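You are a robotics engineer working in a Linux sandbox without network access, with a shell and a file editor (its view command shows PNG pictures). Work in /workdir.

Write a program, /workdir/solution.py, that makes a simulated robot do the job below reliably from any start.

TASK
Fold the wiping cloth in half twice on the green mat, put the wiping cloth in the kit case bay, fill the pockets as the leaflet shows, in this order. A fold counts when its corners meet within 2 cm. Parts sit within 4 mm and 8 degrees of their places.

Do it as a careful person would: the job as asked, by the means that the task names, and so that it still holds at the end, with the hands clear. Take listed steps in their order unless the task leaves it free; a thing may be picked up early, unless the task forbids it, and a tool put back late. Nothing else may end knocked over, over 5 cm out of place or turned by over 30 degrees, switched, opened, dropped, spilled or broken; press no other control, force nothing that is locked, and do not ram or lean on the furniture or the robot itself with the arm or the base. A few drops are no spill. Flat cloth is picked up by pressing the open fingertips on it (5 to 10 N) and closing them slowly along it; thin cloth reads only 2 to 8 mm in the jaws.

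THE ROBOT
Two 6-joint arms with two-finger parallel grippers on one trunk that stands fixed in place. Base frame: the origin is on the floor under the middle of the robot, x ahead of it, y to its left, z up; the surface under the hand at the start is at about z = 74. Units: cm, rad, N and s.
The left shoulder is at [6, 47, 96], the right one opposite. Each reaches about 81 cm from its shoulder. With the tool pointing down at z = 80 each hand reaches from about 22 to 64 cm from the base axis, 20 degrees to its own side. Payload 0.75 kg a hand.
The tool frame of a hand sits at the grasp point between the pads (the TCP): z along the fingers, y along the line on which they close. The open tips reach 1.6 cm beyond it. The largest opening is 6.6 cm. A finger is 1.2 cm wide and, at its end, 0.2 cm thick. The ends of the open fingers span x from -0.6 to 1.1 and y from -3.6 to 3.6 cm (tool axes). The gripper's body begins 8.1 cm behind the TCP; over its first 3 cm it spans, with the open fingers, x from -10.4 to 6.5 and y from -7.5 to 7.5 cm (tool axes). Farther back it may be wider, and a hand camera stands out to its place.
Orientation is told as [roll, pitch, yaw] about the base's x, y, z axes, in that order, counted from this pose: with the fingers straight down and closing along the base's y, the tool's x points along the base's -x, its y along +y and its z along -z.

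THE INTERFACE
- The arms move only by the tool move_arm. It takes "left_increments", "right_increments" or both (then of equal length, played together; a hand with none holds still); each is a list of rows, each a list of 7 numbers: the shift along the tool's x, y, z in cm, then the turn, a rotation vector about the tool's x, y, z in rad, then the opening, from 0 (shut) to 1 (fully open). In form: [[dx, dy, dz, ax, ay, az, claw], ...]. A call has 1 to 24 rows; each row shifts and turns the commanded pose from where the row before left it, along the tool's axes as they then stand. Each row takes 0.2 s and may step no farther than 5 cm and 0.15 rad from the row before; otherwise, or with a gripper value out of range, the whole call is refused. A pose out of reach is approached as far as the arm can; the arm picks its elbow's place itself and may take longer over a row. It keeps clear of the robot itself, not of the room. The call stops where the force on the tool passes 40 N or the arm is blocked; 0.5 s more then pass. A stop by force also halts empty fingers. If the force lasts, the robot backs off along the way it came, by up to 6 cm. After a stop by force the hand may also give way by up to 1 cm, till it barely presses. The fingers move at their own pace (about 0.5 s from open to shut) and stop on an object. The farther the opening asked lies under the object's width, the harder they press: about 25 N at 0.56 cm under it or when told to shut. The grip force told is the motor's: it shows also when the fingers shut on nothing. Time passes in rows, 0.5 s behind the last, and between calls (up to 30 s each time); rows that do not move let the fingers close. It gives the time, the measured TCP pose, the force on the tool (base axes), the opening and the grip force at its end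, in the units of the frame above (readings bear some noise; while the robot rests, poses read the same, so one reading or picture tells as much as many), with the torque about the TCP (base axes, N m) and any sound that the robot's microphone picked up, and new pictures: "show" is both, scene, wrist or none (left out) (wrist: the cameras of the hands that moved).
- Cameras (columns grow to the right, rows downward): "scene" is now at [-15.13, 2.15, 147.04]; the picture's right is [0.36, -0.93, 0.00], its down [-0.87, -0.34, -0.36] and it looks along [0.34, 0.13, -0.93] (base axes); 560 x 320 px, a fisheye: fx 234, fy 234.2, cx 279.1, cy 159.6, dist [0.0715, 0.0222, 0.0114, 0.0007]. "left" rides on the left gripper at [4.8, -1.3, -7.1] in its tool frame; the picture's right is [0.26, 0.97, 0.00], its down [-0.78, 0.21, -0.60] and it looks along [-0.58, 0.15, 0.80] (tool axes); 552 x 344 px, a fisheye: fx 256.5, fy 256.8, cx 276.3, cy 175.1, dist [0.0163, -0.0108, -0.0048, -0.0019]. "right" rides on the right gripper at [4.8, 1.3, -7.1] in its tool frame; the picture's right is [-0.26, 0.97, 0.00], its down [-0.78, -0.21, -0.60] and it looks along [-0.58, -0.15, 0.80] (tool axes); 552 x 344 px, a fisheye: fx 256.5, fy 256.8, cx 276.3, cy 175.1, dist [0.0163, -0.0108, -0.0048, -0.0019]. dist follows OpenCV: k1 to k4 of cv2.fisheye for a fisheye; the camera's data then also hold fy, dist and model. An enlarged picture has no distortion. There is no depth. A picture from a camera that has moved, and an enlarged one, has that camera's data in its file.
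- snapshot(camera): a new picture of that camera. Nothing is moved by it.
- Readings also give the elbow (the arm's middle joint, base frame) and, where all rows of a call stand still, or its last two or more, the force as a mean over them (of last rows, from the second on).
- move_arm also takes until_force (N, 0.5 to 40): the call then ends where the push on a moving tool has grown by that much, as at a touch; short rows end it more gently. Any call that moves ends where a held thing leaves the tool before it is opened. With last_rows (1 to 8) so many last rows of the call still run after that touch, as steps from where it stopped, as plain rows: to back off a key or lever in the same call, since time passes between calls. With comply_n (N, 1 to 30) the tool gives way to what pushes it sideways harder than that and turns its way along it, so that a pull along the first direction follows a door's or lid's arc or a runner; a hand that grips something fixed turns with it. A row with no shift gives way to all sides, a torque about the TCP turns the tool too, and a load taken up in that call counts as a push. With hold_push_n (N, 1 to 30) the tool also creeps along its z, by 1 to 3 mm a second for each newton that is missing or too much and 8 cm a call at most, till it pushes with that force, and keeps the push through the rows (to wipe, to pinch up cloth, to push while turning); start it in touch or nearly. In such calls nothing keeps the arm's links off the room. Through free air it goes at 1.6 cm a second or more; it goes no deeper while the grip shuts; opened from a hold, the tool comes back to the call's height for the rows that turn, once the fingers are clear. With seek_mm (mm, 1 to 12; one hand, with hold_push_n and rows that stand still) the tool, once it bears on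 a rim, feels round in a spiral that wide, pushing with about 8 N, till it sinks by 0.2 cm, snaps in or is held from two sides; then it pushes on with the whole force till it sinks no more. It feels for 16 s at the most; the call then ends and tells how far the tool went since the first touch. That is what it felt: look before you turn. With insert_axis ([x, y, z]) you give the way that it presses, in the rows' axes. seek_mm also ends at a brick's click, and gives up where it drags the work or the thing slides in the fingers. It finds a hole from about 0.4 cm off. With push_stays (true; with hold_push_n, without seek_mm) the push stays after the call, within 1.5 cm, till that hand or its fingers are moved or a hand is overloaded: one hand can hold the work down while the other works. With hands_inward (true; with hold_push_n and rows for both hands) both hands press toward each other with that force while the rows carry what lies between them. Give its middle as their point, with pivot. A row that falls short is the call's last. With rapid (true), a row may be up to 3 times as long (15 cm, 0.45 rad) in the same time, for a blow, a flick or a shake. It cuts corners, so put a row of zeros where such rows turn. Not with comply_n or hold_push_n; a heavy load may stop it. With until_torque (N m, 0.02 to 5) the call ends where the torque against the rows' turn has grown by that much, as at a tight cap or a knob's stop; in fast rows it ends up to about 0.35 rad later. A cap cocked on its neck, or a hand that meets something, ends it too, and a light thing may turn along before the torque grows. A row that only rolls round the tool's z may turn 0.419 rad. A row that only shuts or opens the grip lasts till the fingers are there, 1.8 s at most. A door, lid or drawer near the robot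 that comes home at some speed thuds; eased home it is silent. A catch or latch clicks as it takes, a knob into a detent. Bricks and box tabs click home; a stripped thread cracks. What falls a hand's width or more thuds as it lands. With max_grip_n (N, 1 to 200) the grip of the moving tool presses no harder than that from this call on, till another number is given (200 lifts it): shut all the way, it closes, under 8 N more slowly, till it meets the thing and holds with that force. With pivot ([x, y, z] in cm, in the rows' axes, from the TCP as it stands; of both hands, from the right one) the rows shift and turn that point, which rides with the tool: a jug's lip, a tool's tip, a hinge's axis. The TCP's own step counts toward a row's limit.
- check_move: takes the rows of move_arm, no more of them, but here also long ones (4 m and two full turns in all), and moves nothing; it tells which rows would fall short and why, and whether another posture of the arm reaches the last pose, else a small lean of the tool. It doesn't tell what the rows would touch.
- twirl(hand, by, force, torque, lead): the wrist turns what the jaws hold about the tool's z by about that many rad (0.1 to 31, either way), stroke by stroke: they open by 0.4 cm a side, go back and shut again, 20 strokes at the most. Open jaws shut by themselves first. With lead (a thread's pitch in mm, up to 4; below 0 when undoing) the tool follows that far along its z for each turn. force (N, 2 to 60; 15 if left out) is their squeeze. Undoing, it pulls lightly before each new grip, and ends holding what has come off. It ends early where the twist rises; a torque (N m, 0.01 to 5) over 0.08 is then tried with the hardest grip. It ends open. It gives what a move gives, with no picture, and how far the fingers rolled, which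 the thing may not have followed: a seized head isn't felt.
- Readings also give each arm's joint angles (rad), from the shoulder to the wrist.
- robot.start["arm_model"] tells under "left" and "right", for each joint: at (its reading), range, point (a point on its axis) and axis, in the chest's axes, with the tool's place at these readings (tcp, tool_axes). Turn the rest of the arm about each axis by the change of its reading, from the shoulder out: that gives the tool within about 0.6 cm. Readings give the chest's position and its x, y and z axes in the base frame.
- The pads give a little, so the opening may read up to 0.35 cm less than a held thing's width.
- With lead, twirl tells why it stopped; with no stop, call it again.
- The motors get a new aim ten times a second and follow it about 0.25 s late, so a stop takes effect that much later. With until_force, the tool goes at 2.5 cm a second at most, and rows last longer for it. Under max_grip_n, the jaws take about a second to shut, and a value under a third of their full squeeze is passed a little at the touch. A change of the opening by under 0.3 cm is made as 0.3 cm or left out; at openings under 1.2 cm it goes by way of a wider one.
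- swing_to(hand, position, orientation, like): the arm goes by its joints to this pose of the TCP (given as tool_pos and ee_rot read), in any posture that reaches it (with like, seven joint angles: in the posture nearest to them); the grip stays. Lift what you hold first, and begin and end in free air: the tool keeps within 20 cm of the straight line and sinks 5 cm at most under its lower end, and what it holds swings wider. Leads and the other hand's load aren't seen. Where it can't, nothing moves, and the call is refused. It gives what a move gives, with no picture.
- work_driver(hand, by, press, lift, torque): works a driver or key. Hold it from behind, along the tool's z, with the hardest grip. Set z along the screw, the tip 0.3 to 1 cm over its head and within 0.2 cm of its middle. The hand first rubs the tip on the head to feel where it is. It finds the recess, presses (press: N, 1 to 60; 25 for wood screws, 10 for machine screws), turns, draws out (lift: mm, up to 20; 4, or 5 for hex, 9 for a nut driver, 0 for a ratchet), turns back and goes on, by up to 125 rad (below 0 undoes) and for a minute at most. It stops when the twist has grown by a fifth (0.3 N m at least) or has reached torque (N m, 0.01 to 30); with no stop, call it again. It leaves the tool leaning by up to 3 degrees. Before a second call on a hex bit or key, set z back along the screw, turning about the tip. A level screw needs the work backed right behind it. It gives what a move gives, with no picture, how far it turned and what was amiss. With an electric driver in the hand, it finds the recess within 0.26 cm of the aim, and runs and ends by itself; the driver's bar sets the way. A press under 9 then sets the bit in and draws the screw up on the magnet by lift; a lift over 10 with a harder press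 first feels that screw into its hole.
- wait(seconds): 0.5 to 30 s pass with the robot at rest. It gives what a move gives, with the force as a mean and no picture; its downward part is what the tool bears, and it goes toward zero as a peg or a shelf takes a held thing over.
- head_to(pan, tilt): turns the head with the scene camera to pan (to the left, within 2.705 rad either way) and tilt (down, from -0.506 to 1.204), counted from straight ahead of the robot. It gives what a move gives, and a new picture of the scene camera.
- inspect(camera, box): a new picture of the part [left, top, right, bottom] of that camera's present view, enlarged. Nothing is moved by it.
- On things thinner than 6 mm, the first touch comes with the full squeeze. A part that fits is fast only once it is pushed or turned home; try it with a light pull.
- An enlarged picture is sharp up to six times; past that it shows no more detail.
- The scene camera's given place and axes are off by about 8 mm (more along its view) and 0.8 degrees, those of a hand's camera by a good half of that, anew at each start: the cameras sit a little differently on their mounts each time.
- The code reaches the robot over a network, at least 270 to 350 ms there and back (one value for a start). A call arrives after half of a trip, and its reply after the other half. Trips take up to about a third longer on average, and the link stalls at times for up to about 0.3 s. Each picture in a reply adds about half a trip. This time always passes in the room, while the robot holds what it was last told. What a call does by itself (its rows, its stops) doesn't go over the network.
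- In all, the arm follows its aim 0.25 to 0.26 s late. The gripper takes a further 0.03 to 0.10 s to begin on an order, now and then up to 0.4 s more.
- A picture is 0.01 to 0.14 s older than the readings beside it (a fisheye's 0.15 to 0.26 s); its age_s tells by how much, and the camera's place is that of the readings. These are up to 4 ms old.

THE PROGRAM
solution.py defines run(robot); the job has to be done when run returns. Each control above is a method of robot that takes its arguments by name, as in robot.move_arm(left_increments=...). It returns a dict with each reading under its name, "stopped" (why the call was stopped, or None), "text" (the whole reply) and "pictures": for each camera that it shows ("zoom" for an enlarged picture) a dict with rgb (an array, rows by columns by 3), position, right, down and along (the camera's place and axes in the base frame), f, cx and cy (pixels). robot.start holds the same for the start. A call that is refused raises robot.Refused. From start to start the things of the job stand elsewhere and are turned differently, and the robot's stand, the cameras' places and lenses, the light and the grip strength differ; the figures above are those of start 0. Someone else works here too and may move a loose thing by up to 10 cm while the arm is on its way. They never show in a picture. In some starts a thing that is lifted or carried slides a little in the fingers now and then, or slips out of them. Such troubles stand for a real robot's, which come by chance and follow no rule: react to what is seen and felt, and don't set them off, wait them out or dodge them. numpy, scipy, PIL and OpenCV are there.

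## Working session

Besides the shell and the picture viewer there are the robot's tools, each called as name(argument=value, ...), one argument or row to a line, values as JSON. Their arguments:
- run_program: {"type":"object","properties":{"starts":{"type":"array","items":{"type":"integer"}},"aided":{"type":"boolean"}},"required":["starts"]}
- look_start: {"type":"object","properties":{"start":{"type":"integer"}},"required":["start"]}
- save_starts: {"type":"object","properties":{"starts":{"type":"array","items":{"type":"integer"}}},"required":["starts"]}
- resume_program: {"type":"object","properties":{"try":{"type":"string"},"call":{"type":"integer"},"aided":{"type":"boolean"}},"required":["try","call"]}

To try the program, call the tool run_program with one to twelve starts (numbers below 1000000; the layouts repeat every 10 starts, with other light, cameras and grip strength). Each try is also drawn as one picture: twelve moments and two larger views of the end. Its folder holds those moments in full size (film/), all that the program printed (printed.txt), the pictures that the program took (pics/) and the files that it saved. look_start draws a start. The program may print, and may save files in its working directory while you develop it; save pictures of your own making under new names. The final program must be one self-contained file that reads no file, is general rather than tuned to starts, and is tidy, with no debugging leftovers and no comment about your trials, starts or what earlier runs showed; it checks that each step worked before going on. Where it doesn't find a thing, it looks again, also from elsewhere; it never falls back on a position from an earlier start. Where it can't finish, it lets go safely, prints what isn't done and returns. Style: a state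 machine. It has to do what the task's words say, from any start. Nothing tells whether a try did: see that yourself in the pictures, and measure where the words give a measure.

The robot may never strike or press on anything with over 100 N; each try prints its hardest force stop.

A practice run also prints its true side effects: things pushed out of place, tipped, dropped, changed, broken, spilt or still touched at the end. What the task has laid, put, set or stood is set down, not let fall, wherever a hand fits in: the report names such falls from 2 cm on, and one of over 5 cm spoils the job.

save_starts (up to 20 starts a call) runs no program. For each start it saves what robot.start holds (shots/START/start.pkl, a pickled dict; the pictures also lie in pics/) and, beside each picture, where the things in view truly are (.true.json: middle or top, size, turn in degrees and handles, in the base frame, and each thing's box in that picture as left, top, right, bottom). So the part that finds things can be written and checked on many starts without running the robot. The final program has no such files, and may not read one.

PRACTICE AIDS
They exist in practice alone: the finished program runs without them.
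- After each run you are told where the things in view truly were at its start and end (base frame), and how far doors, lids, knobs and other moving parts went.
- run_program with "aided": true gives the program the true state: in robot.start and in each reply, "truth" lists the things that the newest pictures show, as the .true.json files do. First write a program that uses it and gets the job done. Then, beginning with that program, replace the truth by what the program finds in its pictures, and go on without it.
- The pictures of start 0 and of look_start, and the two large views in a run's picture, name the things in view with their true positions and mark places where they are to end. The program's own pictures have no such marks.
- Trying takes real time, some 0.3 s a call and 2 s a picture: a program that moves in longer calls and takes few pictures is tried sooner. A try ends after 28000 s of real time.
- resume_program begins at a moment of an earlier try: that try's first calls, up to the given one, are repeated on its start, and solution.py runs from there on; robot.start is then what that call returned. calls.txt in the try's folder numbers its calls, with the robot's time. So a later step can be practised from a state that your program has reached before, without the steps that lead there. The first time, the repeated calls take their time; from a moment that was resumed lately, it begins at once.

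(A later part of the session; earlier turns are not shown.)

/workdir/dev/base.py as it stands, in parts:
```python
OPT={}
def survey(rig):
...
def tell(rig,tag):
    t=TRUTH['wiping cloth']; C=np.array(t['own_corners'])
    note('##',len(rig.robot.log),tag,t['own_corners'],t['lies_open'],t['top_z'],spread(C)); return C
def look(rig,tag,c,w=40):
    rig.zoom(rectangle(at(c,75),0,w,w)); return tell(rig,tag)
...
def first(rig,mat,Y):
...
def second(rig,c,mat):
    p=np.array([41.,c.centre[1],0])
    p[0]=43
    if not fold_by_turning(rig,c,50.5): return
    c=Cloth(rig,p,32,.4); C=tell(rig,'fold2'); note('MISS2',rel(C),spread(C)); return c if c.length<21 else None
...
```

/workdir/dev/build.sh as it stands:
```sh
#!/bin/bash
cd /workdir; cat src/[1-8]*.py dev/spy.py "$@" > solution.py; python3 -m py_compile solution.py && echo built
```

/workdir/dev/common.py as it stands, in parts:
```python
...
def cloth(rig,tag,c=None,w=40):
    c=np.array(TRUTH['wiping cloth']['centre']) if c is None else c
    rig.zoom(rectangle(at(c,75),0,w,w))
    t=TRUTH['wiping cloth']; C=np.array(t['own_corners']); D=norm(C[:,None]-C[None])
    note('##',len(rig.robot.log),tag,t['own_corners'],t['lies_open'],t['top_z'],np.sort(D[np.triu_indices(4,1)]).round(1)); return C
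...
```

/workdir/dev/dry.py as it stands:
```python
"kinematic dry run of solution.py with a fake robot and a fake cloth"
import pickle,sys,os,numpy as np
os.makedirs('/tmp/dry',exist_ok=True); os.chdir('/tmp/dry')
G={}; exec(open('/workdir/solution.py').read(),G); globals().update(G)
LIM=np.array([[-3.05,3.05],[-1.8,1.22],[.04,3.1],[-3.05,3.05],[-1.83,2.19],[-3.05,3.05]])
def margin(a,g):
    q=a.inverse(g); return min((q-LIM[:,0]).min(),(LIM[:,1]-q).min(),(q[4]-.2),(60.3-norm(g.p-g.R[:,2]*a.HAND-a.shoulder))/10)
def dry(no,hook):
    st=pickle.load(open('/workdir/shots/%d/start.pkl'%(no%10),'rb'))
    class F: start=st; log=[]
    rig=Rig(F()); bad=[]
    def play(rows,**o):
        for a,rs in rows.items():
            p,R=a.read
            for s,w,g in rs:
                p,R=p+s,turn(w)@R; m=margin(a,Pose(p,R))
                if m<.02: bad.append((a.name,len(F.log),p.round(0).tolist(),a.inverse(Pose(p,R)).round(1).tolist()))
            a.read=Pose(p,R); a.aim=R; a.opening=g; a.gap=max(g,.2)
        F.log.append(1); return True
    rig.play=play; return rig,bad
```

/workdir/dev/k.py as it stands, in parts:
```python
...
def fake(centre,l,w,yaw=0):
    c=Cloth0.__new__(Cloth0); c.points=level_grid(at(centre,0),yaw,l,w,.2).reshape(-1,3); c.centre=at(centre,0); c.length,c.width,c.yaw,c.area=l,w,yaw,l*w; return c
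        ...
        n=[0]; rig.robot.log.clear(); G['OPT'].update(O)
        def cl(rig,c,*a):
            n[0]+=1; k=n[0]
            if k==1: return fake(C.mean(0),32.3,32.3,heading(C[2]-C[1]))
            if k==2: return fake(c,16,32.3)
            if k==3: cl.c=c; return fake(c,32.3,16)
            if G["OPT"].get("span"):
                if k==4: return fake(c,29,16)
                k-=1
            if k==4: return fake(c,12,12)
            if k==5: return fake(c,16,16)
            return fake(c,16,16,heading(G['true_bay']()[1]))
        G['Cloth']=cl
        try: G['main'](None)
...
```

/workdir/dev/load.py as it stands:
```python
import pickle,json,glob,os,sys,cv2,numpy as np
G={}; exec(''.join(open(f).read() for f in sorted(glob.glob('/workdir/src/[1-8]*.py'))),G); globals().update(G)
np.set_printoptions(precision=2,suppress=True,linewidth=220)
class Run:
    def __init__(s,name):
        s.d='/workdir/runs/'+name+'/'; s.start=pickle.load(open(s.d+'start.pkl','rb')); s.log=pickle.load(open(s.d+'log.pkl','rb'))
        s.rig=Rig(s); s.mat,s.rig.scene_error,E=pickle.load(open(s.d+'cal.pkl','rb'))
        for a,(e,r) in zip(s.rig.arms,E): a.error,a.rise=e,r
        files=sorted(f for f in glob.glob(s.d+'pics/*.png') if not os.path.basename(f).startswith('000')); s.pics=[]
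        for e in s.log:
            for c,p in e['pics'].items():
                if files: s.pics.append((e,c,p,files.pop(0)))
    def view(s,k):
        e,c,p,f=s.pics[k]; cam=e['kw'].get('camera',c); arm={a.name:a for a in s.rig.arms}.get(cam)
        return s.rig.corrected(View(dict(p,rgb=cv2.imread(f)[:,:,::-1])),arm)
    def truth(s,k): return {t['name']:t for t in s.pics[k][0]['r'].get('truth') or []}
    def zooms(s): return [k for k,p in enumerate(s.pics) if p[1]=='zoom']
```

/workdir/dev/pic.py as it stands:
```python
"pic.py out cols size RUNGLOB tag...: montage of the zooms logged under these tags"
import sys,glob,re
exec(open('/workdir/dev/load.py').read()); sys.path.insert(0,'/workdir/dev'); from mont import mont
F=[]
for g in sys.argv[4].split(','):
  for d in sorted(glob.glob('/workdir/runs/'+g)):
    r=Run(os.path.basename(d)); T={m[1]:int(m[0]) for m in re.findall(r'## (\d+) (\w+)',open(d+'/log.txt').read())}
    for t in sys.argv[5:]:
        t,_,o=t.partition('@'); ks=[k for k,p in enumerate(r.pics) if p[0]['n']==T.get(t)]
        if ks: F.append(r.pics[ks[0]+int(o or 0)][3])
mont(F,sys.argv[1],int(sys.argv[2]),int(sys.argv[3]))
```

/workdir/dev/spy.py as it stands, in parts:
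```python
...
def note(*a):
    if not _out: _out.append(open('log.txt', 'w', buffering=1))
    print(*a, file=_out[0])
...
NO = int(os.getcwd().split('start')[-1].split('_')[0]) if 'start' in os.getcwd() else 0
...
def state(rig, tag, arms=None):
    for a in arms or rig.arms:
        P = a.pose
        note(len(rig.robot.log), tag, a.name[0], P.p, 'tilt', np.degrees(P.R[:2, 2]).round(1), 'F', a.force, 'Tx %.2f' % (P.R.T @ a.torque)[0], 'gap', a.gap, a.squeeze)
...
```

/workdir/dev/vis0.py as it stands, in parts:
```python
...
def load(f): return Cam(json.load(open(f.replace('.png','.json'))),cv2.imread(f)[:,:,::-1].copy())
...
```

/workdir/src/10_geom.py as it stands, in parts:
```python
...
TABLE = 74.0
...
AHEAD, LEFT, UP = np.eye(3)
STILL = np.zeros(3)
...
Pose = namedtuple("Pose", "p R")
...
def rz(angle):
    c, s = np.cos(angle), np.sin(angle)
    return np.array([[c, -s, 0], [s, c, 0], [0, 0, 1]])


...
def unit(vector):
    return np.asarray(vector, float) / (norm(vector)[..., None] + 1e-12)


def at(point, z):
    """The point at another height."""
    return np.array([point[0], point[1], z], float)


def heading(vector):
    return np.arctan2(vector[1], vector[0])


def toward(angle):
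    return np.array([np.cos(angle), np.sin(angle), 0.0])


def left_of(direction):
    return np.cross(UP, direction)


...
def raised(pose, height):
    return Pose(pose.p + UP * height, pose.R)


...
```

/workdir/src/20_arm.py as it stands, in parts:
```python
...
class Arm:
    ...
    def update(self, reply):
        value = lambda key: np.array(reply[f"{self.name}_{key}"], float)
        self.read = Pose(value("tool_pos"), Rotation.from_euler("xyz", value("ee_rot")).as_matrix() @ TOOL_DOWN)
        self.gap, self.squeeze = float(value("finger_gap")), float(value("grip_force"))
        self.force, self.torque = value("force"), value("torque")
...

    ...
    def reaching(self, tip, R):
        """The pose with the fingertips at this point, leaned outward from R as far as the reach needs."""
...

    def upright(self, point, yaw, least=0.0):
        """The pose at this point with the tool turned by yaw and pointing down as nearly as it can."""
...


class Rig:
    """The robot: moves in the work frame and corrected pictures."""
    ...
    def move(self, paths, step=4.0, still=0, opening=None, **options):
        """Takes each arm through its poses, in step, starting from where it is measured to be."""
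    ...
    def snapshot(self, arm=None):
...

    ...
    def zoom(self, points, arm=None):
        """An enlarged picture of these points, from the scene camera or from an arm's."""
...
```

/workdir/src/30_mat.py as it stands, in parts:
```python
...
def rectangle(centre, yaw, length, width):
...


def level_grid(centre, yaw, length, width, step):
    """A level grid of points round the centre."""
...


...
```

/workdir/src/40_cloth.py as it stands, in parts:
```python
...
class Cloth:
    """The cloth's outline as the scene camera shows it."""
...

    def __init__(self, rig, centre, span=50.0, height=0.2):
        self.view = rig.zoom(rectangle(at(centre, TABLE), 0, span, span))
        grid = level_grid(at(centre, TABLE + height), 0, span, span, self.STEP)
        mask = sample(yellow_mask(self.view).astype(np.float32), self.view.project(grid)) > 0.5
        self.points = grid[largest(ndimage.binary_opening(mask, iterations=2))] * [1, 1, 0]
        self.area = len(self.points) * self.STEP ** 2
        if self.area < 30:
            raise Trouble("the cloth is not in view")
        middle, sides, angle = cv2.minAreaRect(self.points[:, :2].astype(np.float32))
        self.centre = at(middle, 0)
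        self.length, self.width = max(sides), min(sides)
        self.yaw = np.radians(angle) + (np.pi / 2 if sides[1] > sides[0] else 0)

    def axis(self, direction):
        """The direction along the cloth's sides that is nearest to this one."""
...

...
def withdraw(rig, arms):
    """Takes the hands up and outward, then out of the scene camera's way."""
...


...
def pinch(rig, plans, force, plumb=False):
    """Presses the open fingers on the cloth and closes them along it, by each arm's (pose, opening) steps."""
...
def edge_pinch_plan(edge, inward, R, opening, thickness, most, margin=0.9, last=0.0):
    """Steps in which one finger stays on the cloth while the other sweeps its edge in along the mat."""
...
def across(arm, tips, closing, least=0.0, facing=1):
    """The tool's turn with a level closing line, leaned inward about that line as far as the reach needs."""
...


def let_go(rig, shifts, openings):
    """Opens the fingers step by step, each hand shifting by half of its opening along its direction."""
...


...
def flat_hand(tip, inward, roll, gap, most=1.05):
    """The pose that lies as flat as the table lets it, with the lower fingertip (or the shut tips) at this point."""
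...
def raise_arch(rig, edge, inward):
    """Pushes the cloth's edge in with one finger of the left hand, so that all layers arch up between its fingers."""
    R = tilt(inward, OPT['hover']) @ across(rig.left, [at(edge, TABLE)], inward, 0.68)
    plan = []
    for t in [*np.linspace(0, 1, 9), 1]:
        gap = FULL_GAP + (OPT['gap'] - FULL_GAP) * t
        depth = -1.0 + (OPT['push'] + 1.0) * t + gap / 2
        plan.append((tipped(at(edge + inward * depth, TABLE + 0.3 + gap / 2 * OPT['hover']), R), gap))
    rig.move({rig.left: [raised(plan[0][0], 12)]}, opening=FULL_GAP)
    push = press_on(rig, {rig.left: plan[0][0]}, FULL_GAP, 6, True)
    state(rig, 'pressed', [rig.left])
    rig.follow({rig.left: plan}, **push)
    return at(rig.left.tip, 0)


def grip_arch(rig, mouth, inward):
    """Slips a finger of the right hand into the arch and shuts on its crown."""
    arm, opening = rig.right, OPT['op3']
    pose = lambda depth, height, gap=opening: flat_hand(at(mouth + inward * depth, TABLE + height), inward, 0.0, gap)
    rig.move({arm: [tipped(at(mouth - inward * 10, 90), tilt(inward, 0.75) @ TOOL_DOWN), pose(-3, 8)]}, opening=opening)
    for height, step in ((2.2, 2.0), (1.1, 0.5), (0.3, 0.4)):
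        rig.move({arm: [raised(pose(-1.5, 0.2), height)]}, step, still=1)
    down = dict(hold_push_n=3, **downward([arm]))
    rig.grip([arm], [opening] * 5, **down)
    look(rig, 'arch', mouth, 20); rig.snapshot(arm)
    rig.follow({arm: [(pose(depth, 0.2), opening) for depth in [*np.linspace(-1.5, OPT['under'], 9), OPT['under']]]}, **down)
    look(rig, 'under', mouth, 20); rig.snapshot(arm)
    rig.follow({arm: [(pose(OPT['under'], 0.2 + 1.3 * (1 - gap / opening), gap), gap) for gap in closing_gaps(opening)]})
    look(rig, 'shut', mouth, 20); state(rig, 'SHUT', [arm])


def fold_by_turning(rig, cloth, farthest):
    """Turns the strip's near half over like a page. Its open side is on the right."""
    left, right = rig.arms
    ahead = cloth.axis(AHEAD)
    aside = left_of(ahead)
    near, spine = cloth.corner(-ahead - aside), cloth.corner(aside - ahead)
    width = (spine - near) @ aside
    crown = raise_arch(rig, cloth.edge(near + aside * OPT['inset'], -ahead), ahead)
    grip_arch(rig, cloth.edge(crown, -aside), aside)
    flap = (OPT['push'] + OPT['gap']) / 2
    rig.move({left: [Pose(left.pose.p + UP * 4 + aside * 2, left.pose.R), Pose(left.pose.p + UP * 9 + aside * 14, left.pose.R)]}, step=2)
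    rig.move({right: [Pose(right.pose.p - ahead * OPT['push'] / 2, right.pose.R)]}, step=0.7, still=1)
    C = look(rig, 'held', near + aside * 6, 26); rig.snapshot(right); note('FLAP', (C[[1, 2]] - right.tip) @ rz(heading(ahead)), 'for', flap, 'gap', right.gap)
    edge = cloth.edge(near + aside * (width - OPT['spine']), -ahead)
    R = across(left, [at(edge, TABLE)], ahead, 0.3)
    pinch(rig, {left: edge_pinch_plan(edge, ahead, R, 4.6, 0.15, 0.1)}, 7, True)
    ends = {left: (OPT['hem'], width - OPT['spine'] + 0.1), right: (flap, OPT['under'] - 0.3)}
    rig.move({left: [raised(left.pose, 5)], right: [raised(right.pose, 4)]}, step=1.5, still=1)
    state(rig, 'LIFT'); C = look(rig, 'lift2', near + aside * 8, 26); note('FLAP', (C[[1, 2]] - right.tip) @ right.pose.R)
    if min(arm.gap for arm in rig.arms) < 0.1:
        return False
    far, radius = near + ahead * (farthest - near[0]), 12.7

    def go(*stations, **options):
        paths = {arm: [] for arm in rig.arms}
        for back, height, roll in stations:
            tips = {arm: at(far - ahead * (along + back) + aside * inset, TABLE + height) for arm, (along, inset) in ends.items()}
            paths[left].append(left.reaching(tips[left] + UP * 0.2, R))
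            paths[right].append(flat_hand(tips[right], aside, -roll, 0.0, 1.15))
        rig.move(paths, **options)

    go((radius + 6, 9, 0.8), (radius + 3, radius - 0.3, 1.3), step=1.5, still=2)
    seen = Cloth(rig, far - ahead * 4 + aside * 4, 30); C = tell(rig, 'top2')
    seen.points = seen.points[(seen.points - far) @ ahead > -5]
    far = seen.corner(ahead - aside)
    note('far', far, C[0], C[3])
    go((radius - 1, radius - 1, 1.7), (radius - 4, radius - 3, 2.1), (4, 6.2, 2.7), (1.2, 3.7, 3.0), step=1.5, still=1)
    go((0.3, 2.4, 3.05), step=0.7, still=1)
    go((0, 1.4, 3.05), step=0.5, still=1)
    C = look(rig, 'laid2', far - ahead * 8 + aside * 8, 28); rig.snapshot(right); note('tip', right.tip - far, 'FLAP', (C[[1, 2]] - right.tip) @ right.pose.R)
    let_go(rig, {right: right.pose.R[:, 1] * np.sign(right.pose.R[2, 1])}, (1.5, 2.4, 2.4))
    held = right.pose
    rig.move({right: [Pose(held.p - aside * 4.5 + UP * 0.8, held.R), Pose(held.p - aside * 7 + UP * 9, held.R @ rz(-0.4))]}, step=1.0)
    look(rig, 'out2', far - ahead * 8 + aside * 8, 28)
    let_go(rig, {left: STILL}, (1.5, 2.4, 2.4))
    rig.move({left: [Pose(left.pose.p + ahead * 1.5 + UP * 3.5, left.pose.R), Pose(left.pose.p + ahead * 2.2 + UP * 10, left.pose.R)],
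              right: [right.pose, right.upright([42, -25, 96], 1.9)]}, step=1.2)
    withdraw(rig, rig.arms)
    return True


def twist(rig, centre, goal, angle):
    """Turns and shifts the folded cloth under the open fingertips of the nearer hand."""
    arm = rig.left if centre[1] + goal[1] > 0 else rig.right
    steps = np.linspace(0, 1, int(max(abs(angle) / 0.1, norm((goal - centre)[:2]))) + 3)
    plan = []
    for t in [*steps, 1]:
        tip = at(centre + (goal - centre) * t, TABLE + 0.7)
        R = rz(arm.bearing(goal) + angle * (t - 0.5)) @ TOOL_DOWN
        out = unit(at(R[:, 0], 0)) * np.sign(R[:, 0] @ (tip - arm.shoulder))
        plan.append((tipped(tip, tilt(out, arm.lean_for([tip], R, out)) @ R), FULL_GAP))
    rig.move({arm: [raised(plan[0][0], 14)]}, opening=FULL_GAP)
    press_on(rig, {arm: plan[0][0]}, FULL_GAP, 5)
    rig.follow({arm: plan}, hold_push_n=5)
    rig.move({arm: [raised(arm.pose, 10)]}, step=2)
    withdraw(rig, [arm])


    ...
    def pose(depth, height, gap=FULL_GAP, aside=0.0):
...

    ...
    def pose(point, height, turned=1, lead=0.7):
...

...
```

View /workdir/view/a.png

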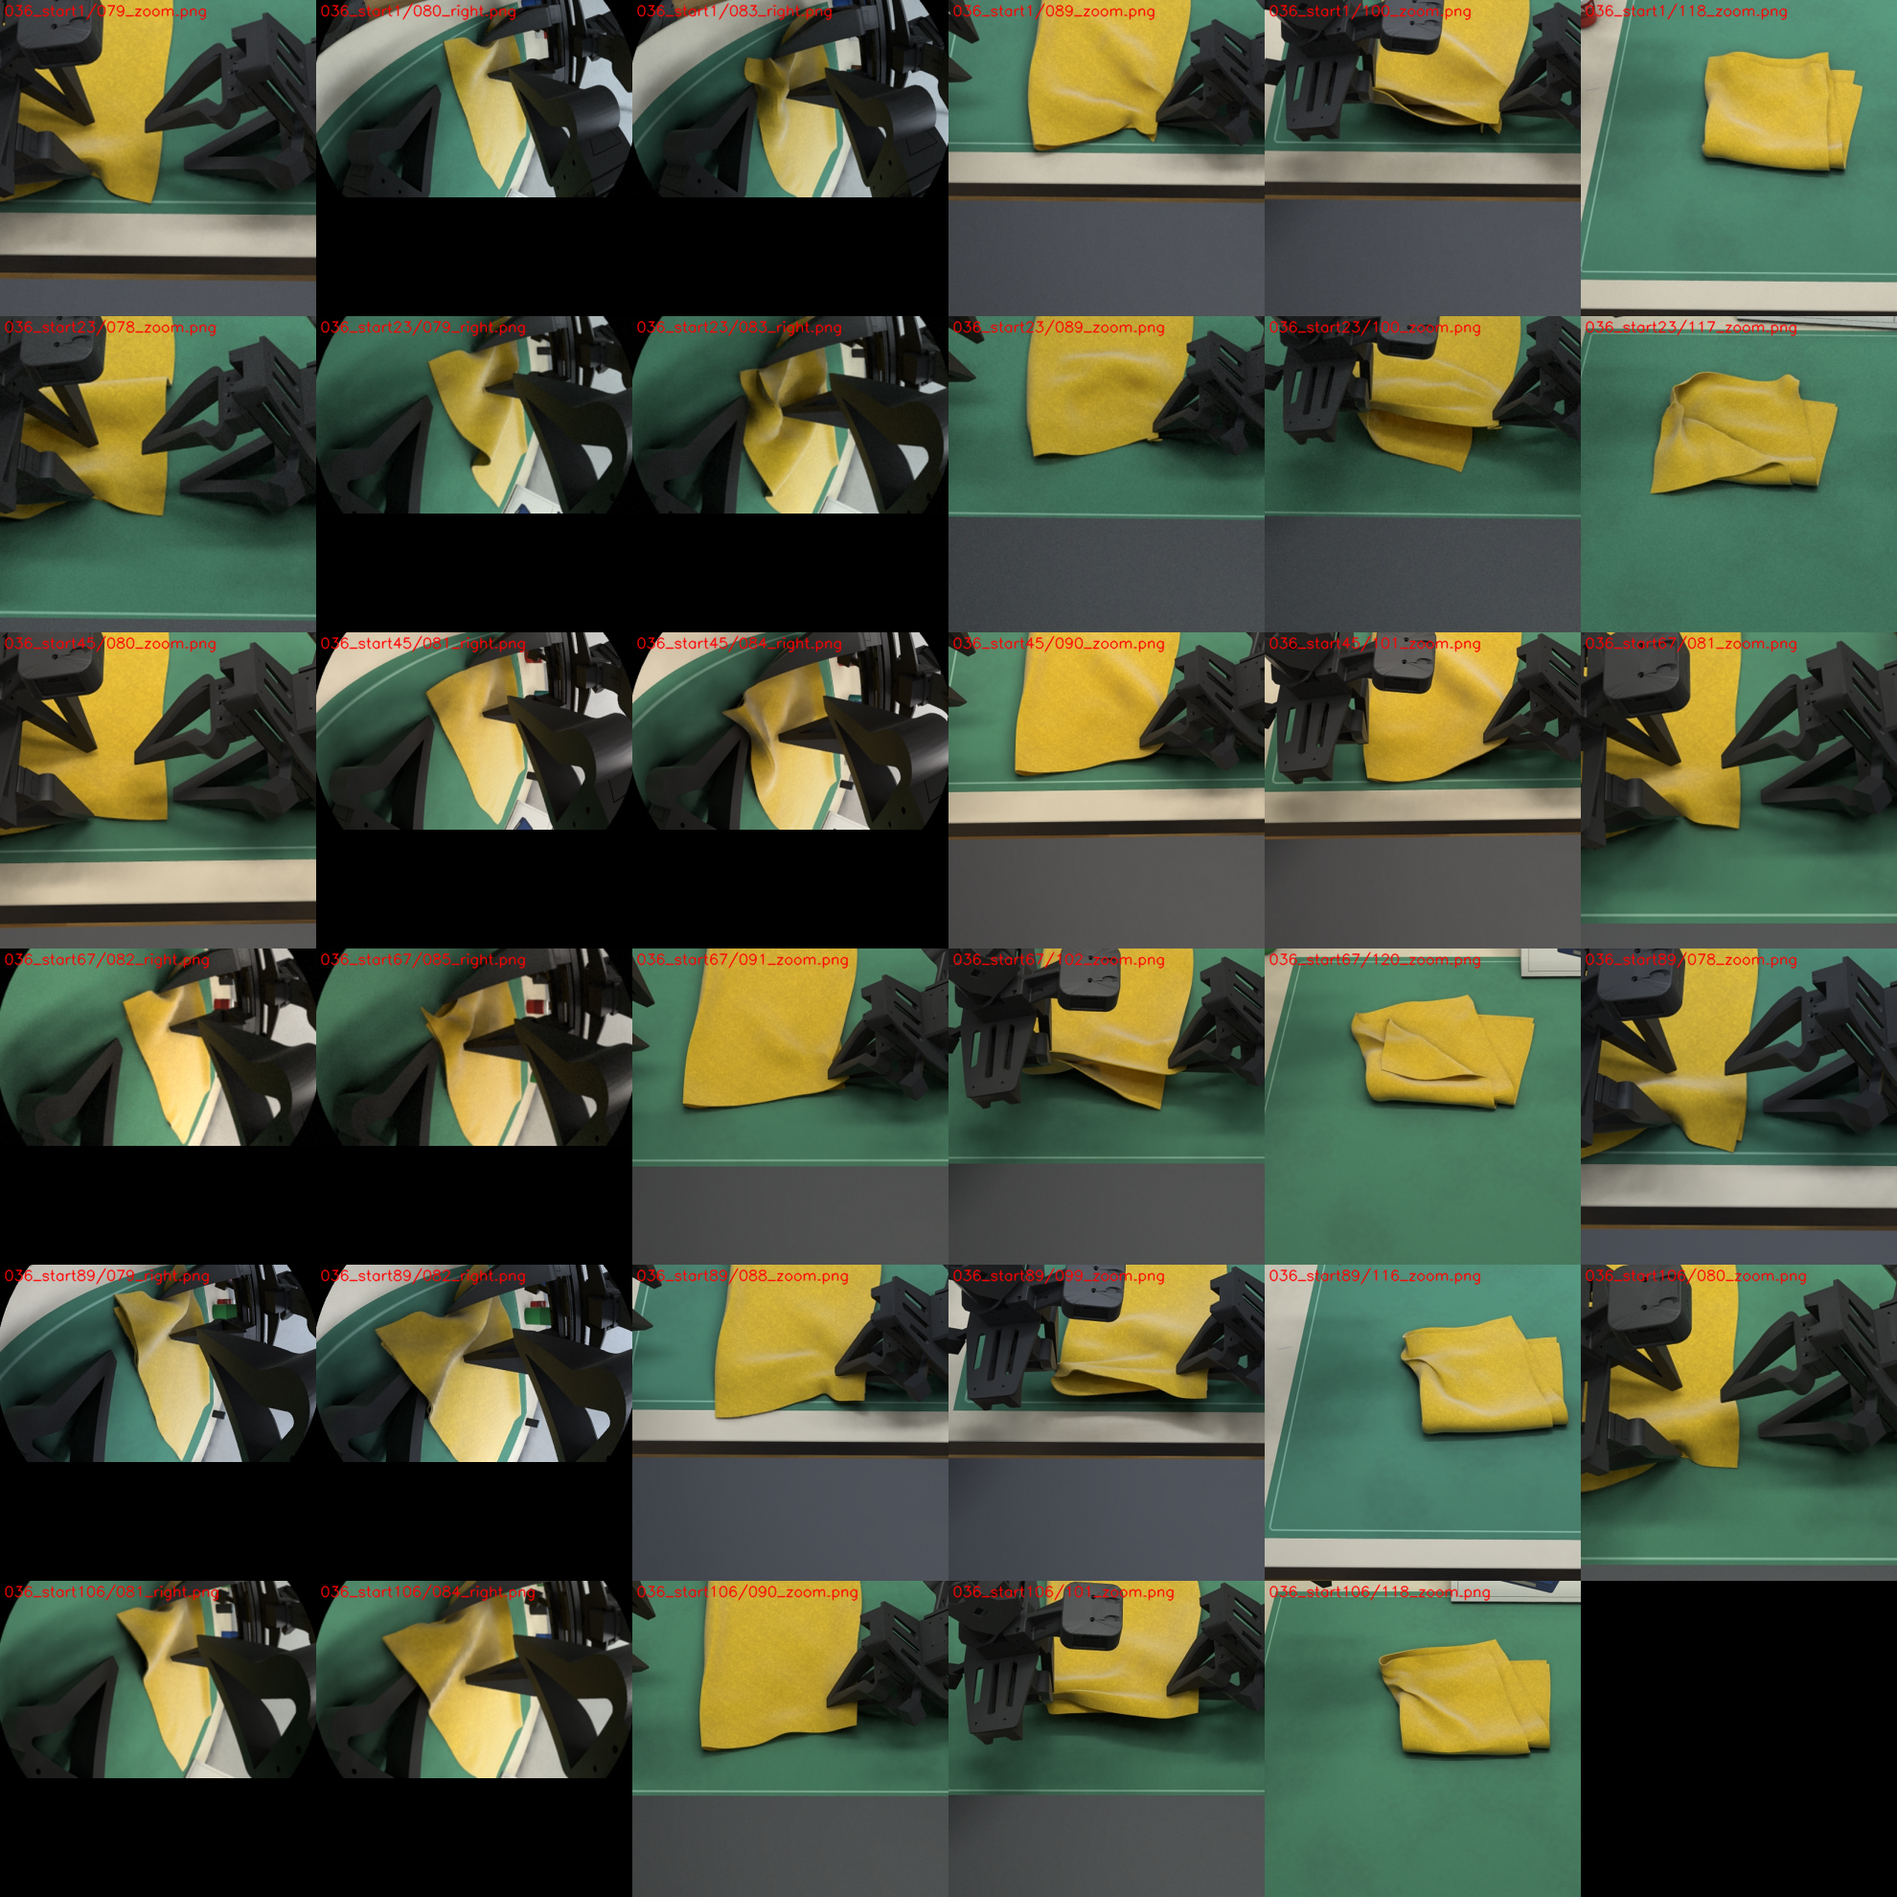

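```bash
cd /workdir; python3 dev/pic.py view/a.png 4 450 '036_start89,036_start106' arch under shut top2 laid2 laid2@1 out2 fold2; for n in 89 106; do grep -h "^##" runs/036_start$n/log.txt | tail -9 | cut -c1-120; done; python3 - <<'E'
import pickle
for n in (89,106):
    L=pickle.load(open('/workdir/runs/036_start%d/log.pkl'%n,'rb'))
    for l in L[83:92]:
        r=l['r']
        if 'right_tool_pos' in r: print(n,l['n'],r['right_tool_pos'],r['right_ee_rot'],r['right_force'],r['right_finger_gap'],'L',r['left_tool_pos'],r['left_force'],r['left_finger_gap'])
E
```

```text
## 62 arch [[58.9, -2.3, 74.1], [28.2, -1.7, 74.2], [27.4, -1.2, 74.1], [57.8, -2.5, 74.3]] 0.49 76.4 pairs [ 1.1  0.9 3
## 65 under [[58.9, -2.3, 74.1], [28.5, -1.7, 74.8], [27.9, -1.5, 74.3], [57.8, -2.5, 74.3]] 0.49 76.5 pairs [ 1.1  0.8 
## 68 shut [[58.9, -2.3, 74.1], [28.1, -1.1, 76.2], [27.4, -1.1, 76.0], [57.8, -2.5, 74.3]] 0.49 77.1 pairs [ 1.1  0.7 3
## 71 held [[59.0, -2.2, 74.1], [27.2, -1.6, 76.2], [26.5, -1.5, 76.0], [58.0, -2.5, 74.3]] 0.51 77.1 pairs [ 1.1  0.7 3
## 80 lift2 [[57.3, -3.3, 74.1], [26.0, -1.8, 79.0], [25.4, -1.7, 78.9], [56.2, -3.5, 74.3]] 0.48 79.8 pairs [ 1.1  0.6 
## 82 top2 [[52.7, -5.3, 74.1], [28.7, -1.1, 89.4], [28.5, -0.9, 89.9], [51.6, -5.5, 74.3]] 0.39 89.9 pairs [ 1.1  0.6 2
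## 86 laid2 [[53.7, -5.0, 74.1], [51.6, -4.5, 77.7], [51.8, -5.4, 76.6], [52.7, -5.3, 74.3]] 0.25 77.7 pairs [1.1 1.4 4.
## 90 out2 [[53.2, -9.3, 74.1], [55.8, -3.3, 74.7], [56.6, -3.6, 74.3], [52.1, -9.5, 74.3]] 0.26 77.4 pairs [1.1 0.9 6.6
## 95 fold2 [[53.2, -9.3, 74.1], [55.8, -3.7, 74.3], [56.6, -3.8, 74.1], [52.1, -9.5, 74.3]] 0.29 77.1 pairs [1.1 0.8 6.
## 62 arch [[59.7, -1.5, 74.1], [29.6, -2.4, 74.1], [29.0, -2.8, 74.1], [59.1, -2.0, 74.2]] 0.5 75.9 pairs [ 0.8  0.7 30
## 65 under [[59.7, -1.5, 74.1], [29.8, -2.3, 74.5], [29.1, -2.9, 74.3], [59.1, -2.0, 74.2]] 0.5 76.2 pairs [ 0.8  0.9 2
## 68 shut [[59.8, -1.4, 74.1], [29.2, -1.8, 75.7], [28.6, -2.6, 76.0], [59.2, -1.9, 74.2]] 0.5 76.7 pairs [ 0.8  1.  30
## 71 held [[60.1, -1.3, 74.1], [28.2, -2.2, 75.6], [27.8, -2.9, 76.0], [59.5, -1.8, 74.2]] 0.52 76.7 pairs [ 0.8  0.9 3
## 80 lift2 [[58.9, -0.7, 74.1], [27.5, -2.0, 78.9], [27.1, -2.9, 79.4], [58.1, -1.2, 74.2]] 0.48 79.9 pairs [ 0.9  1.1 
## 82 top2 [[53.5, -4.0, 74.1], [29.2, -1.9, 88.9], [29.1, -2.7, 89.6], [52.7, -4.4, 74.2]] 0.38 89.6 pairs [ 0.9  1.1 2
## 86 laid2 [[53.8, -3.8, 74.1], [51.3, -2.1, 77.1], [51.4, -3.6, 77.5], [53.1, -4.3, 74.2]] 0.25 77.5 pairs [0.9 1.6 4.
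## 90 out2 [[53.3, -8.7, 74.1], [53.7, -0.8, 78.1], [56.4, -1.8, 74.7], [52.5, -9.0, 74.2]] 0.27 78.1 pairs [0.9 4.5 8.9
## 95 fold2 [[53.3, -8.7, 74.1], [55.3, -1.1, 74.3], [56.6, -2.5, 74.2], [52.5, -9.0, 74.2]] 0.3 76.6 pairs [0.9 1.9 7.9
89 84 [47.25, -3.3, 76.89] [-0.958, 0.091, -3.032] [-3.9, -1.2, 2.5] 0.22 L [48.44, 8.62, 77.33] [-6.2, 3.3, 1.0] 0.18
89 85 [47.87, -3.55, 76.16] [-0.878, 0.087, -3.034] [-4.1, 0.0, 4.1] 0.24 L [48.85, 8.52, 76.2] [-6.5, 2.3, 2.0] 0.14
89 88 [47.88, -3.36, 76.12] [-0.86, 0.071, -3.04] [-2.2, -2.7, 1.7] 2.35 L [49.12, 8.81, 76.14] [-4.8, 2.9, 1.9] 0.14
89 89 [47.8, -10.05, 83.9] [-0.801, 0.346, -2.768] [5.1, 2.9, -1.9] 2.37 L [49.16, 8.84, 76.11] [-3.2, 2.6, 1.5] 0.18
89 91 [47.75, -10.13, 83.92] [-0.798, 0.346, -2.765] [3.7, 1.1, -2.1] 2.37 L [49.15, 8.94, 75.98] [-5.4, 5.4, 1.0] 2.37
89 92 [46.17, -14.63, 87.49] [-0.632, 0.141, 3.107] [4.9, 2.1, -1.8] 2.37 L [50.5, 9.43, 79.27] [-1.5, -0.2, -2.3] 2.37
106 84 [48.07, -2.48, 77.02] [-0.955, 0.104, -3.042] [-4.7, -1.4, 2.7] 0.26 L [49.23, 10.24, 77.93] [-5.5, 3.3, 1.4] 0.29
106 85 [48.52, -2.43, 76.18] [-0.88, 0.108, -3.034] [-4.2, -1.1, 3.3] 0.29 L [49.38, 10.27, 77.1] [-5.6, 0.4, 2.2] 0.29
106 88 [48.67, -2.21, 76.25] [-0.866, 0.094, -3.041] [-3.4, -2.5, 2.8] 2.37 L [49.7, 10.45, 76.97] [-5.3, 3.2, 1.3] 0.29
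106 89 [48.72, -9.02, 83.78] [-0.803, 0.374, -2.777] [5.6, 2.8, -2.6] 2.4 L [49.77, 10.47, 76.96] [-4.7, 2.2, 1.3] 0.29
106 91 [48.69, -9.05, 83.82] [-0.803, 0.374, -2.777] [4.4, 2.8, -3.5] 2.4 L [49.81, 10.52, 76.94] [-3.0, 2.5, 2.2] 2.4
106 92 [46.91, -13.6, 87.41] [-0.646, 0.148, 3.107] [4.9, 2.9, -2.9] 2.4 L [50.99, 10.87, 80.2] [-1.4, 0.1, -2.8] 2.4
```

View /workdir/view/a.png

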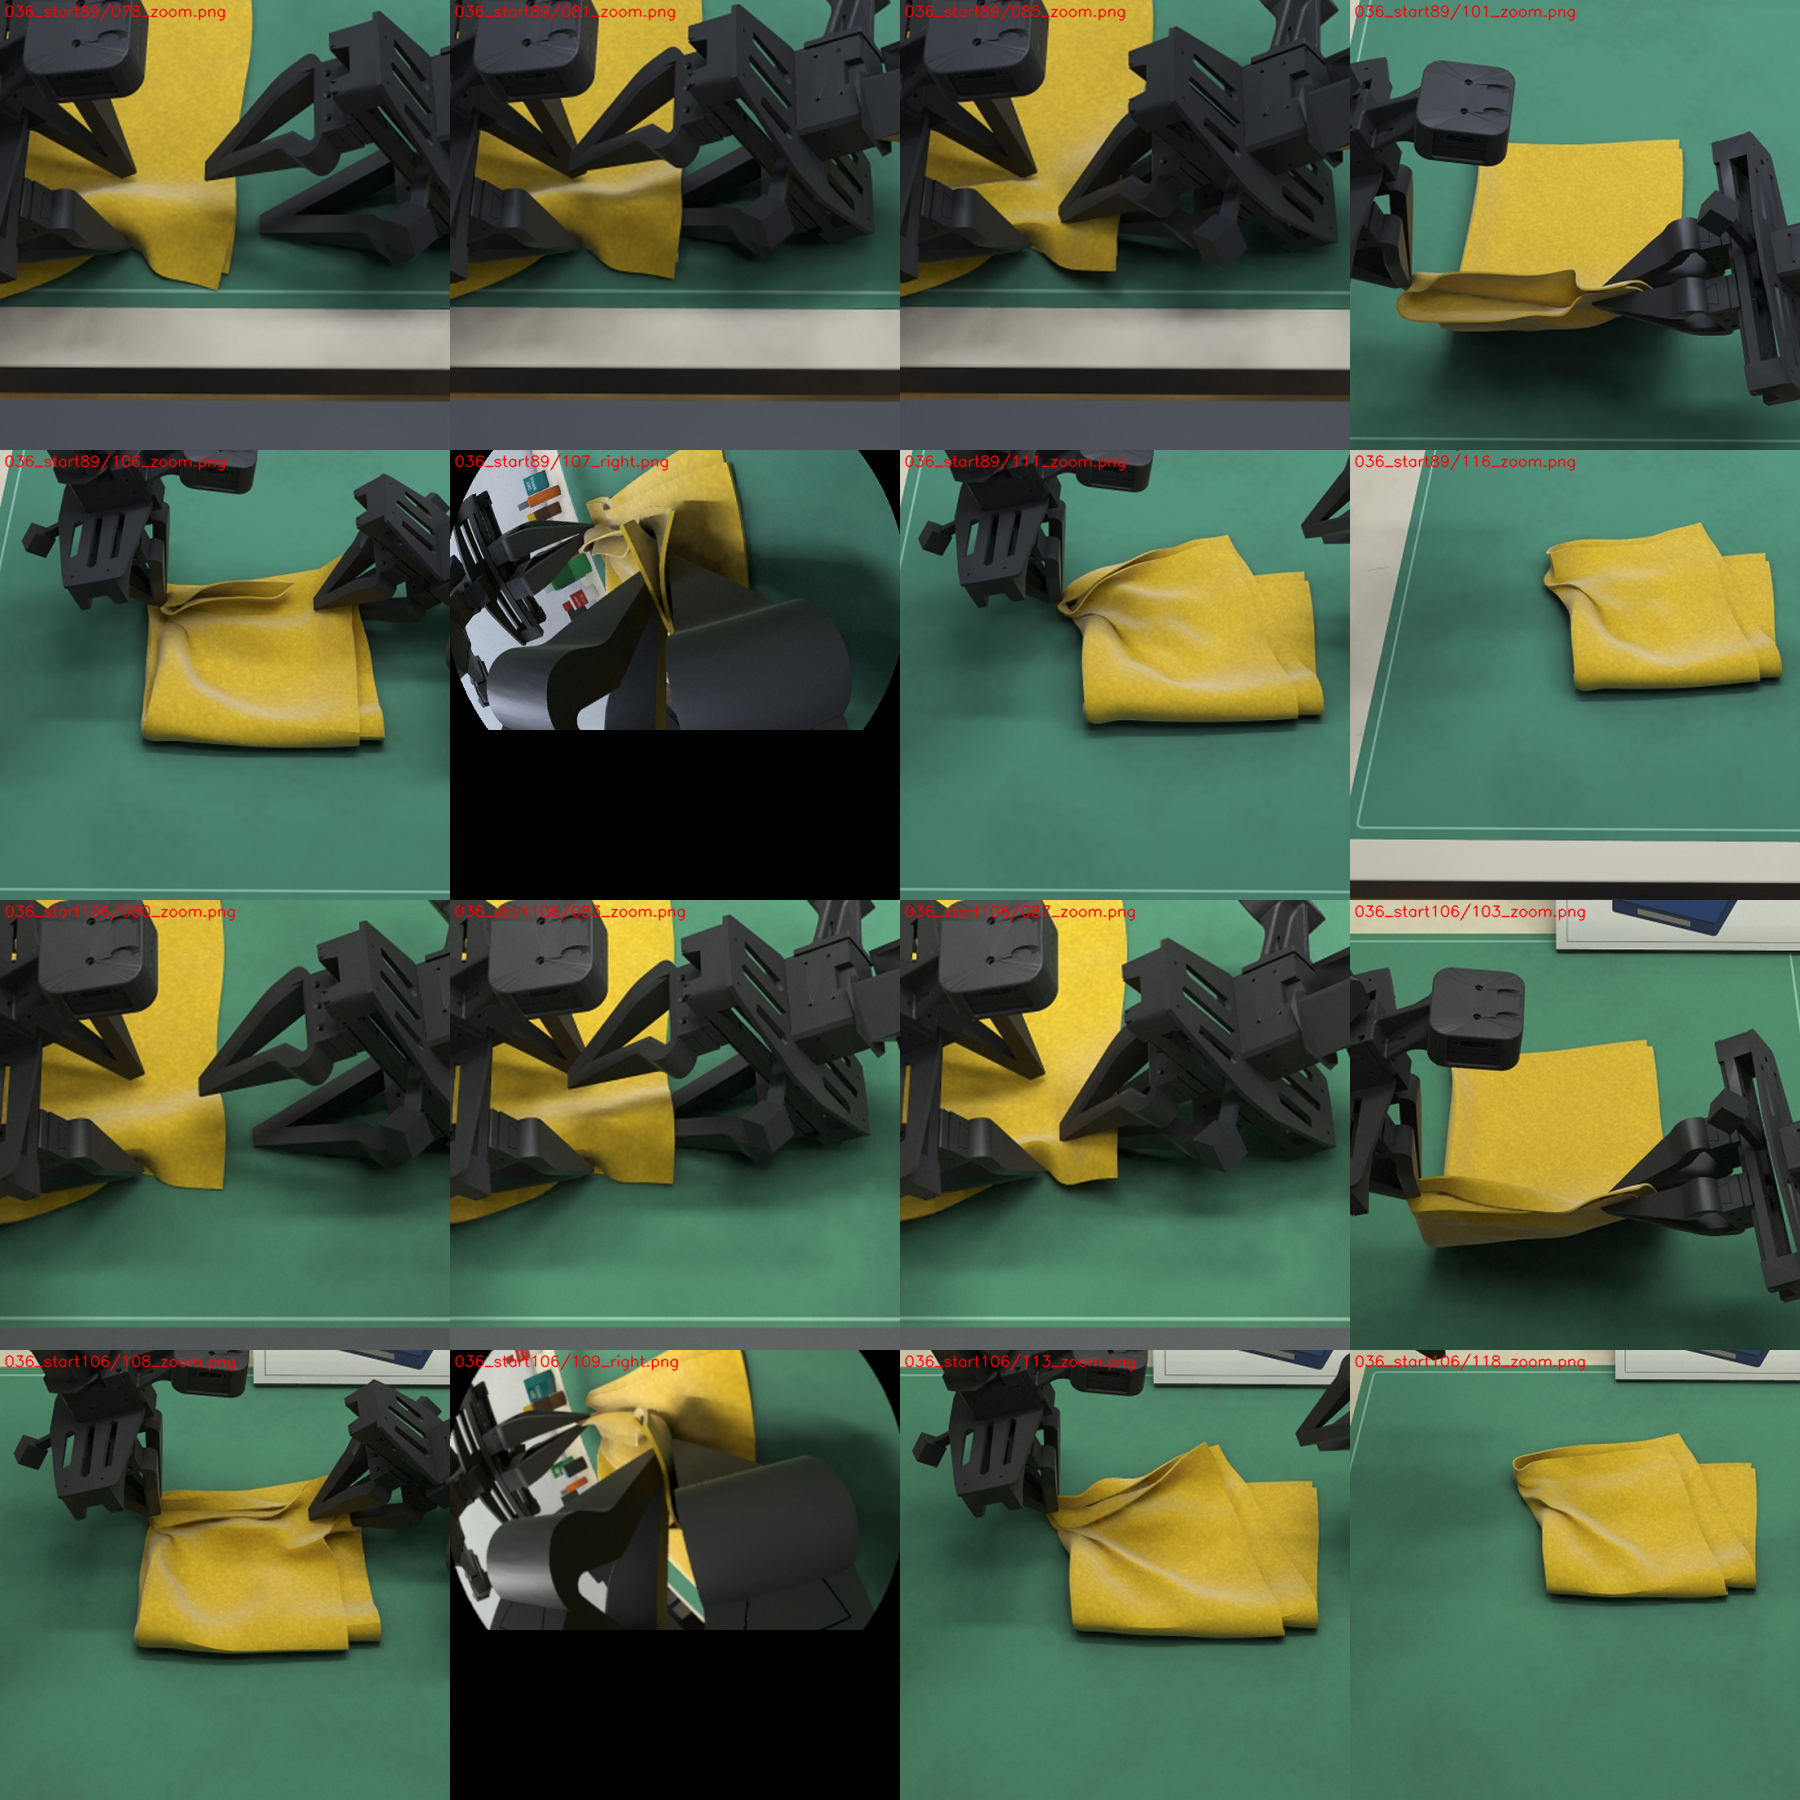

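```bash
cd /workdir; python3 - <<'E'
s=open('src/40_cloth.py').read()
s=s.replace('''    def __init__(self, rig, centre, span=50.0, height=0.2):
        self.view = rig.zoom(rectangle(at(centre, TABLE), 0, span, span))
        grid = level_grid(at(centre, TABLE + height), 0, span, span, self.STEP)
''','''    def __init__(self, rig, centre, span=50.0, height=0.2, width=None, yaw=0.0):
        self.view = rig.zoom(rectangle(at(centre, TABLE), yaw, span, width or span))
        grid = level_grid(at(centre, TABLE + height), yaw, span, width or span, self.STEP)
''').replace("if self.area < 30:","if self.area < 8:")
s=s.replace("across(rig.left, [at(edge, TABLE)], inward, 0.68)\n    plan = []","across(rig.left, [at(edge, TABLE)], inward, 0.74)\n    plan = []")
s=s.replace('''    look(rig, 'arch', mouth, 20); rig.snapshot(arm)
''','''    look(rig, 'arch', mouth, 20); rig.snapshot(arm)
''')
a=s.index('def fold_by_turning'); b=s.index('def twist')
new='''def fold_by_turning(rig, cloth, farthest):
    """Turns the strip's near half over like a page. Its open side is on the right."""
    left, right = rig.arms
    ahead = cloth.axis(AHEAD)
    aside = left_of(ahead)
    near, spine = cloth.corner(-ahead - aside), cloth.corner(aside - ahead)
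    width = (spine - near) @ aside
    crown = raise_arch(rig, cloth.edge(near + aside * OPT['inset'], -ahead), ahead)
    corner = Cloth(rig, near + ahead * 3, 14).corner(-ahead - aside); C = tell(rig, 'pushed')
    note('corner', corner, C[1], C[2], 'moved', (corner - near) @ rz(heading(ahead)), 'crown', (crown - corner) @ ahead)
    grip_arch(rig, corner + ahead * OPT['flap'], aside)
    flap, depth = (right.tip - corner) @ ahead + 0.1, (right.tip - corner) @ aside
    rig.move({left: [Pose(left.pose.p + UP * 4 + aside * 2, left.pose.R), Pose(left.pose.p + UP * 9 + aside * 17, left.pose.R)]}, step=2)
    rig.move({right: [Pose(right.pose.p - ahead * OPT['push'] / 2, right.pose.R)]}, step=0.7, still=1)
    seen = Cloth(rig, near + aside * 8 + ahead * 4, 26); C = tell(rig, 'held')
    note('FLAP', *((C[[1, 2]] - right.tip) @ rz(heading(ahead))), 'for', round(flap, 1), round(depth, 1), 'gap', right.gap)
    edge = seen.edge(seen.corner(aside - ahead) - aside * OPT['spine'], -ahead)
    R = across(left, [at(edge, TABLE)], ahead, 0.3)
    pinch(rig, {left: edge_pinch_plan(edge, ahead, R, 4.8, 0.15, 0.1)}, 7, True)
    ends = {left: (OPT['hem'], width - OPT['spine'] + 0.3), right: (flap, depth)}
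    rig.move({left: [raised(left.pose, 5)], right: [raised(right.pose, 4)]}, step=1.5, still=1)
    state(rig, 'LIFT'); C = look(rig, 'lift2', near + aside * 8, 26); note('FLAP', *((C[[1, 2]] - right.tip) @ right.pose.R))
    if min(arm.gap for arm in rig.arms) < 0.1:
        return False
    far, radius = near + ahead * (farthest - near[0]), 12.7

    def go(*stations, **options):
        paths = {arm: [] for arm in rig.arms}
        for back, height, roll in stations:
            tips = {arm: at(far - ahead * (along + back) + aside * inset, TABLE + height) for arm, (along, inset) in ends.items()}
            paths[left].append(left.reaching(tips[left], R))
            paths[right].append(flat_hand(at(tips[right], TABLE + max(height, OPT['low'])), aside, -roll, 0.0, 1.15))
        rig.move(paths, **options)

    go((radius + 6, 9, 0.8), (radius + 3, radius - 0.3, 1.3), step=1.5, still=2)
    seen = Cloth(rig, far + ahead * 3 + aside * 3, 14, width=20, yaw=heading(ahead)); C = tell(rig, 'top2')
    far = seen.corner(ahead - aside)
    ahead = -left_of(unit(seen.edge(far + aside * 8 - ahead * 2, ahead) - seen.edge(far + aside * 1.5 - ahead * 2, ahead)))
    ahead = toward(np.clip(heading(ahead), -0.2, 0.2))
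    aside = left_of(ahead)
    note('far', far, C[0], C[3], 'yaw', heading(ahead).round(2))
    go((radius - 1, radius - 1, 1.7), (radius - 4, radius - 3, 2.1), (4, 6.2, 2.7), (1.2, 3.9, 3.0), step=1.5, still=1)
    go((0.3, 2.8, 3.05), step=0.7, still=1)
    go((0, 1.8, 3.05), step=0.5, still=1)
    C = look(rig, 'laid2', far - ahead * 8 + aside * 8, 28); note('tip', right.tip - far, 'FLAP', *((C[[1, 2]] - right.tip) @ right.pose.R))

    def free_right():
        let_go(rig, {right: STILL}, (1.5, 1.9, 1.9))
        held = right.pose
        rig.move({right: [Pose(held.p - aside * 4.5 + UP * 2.5, held.R), Pose(held.p - aside * 7 + UP * 9, held.R @ rz(-0.4))]}, step=1.0)

    def free_left():
        let_go(rig, {left: STILL}, (1.5, 2.6, 2.6))
        rig.move({left: [Pose(left.pose.p + ahead * 0.7 + UP * 4, left.pose.R), Pose(left.pose.p + ahead * 1.5 + aside * 3 + UP * 10, left.pose.R)]}, step=1.2)

    steps = [free_right, free_left][::OPT['order']]
    steps[0](); look(rig, 'out2', far - ahead * 8 + aside * 8, 28); steps[1]()
    rig.move({right: [right.upright([42, -25, 96], -1.5)]})
    withdraw(rig, rig.arms)
    return True


'''
s=s[:a]+new+s[b:]
open('src/40_cloth.py','w').write(s)
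E
cat > dev/f1.py <<'E'
def main(robot):
    rig=Rig(robot); mat=survey(rig); v=NO//10%100%12; Y=[9.7,5,5,5,5,5,5,7.5,5,5][NO%10]
    F=dict(push=[3.6,4.4][v%2],inset=[3.2,4.0,4.8][v%3],gap=[4.2,5.2][v//6],hover=[.08,.12][v//3%2],order=[1,-1][v//2%2],low=[2.2,2.8][(v+1)//2%2])
    T=dict(pin=5,under=2.8,saw=0,ramp=1.05,down=3)
    OPT.update(F,**T,spin=1,arm=12,leadin=2,op3=5.0,spine=1.8,hem=3.8,f1=7,op1=4.4,X=42.8,over=.1,bias=.01,flap=3.6); note('VAR',F)
    c=first(rig,mat,Y); c=c and second(rig,c,mat)
E
python3 - <<'E'
s=open('/workdir/dev/k.py').read()
a=s.index("            if G[\"OPT\"].get"); b=s.index("        G['Cloth']=cl")
s=s[:a]+'''            if k==4: return fake(c+[4.5,6,0],12,12)
            if k==5: return fake(c+[4,0,0],16,16)
            if k==6: return fake(c+[-6,3,0],12,12)
            if k==7: return fake(c,16,16)
            return fake(c,16,16,heading(G['true_bay']()[1]))
'''+s[b:]
s=s.replace("def cl(rig,c,*a):","def cl(rig,c,*a,**kw):")
open('/workdir/dev/k.py','w').write(s)
E
dev/build.sh dev/base.py dev/f1.py; python3 dev/k.py 0 11 2>&1 | grep -v ", 21," | head -10
```

```text
built
```

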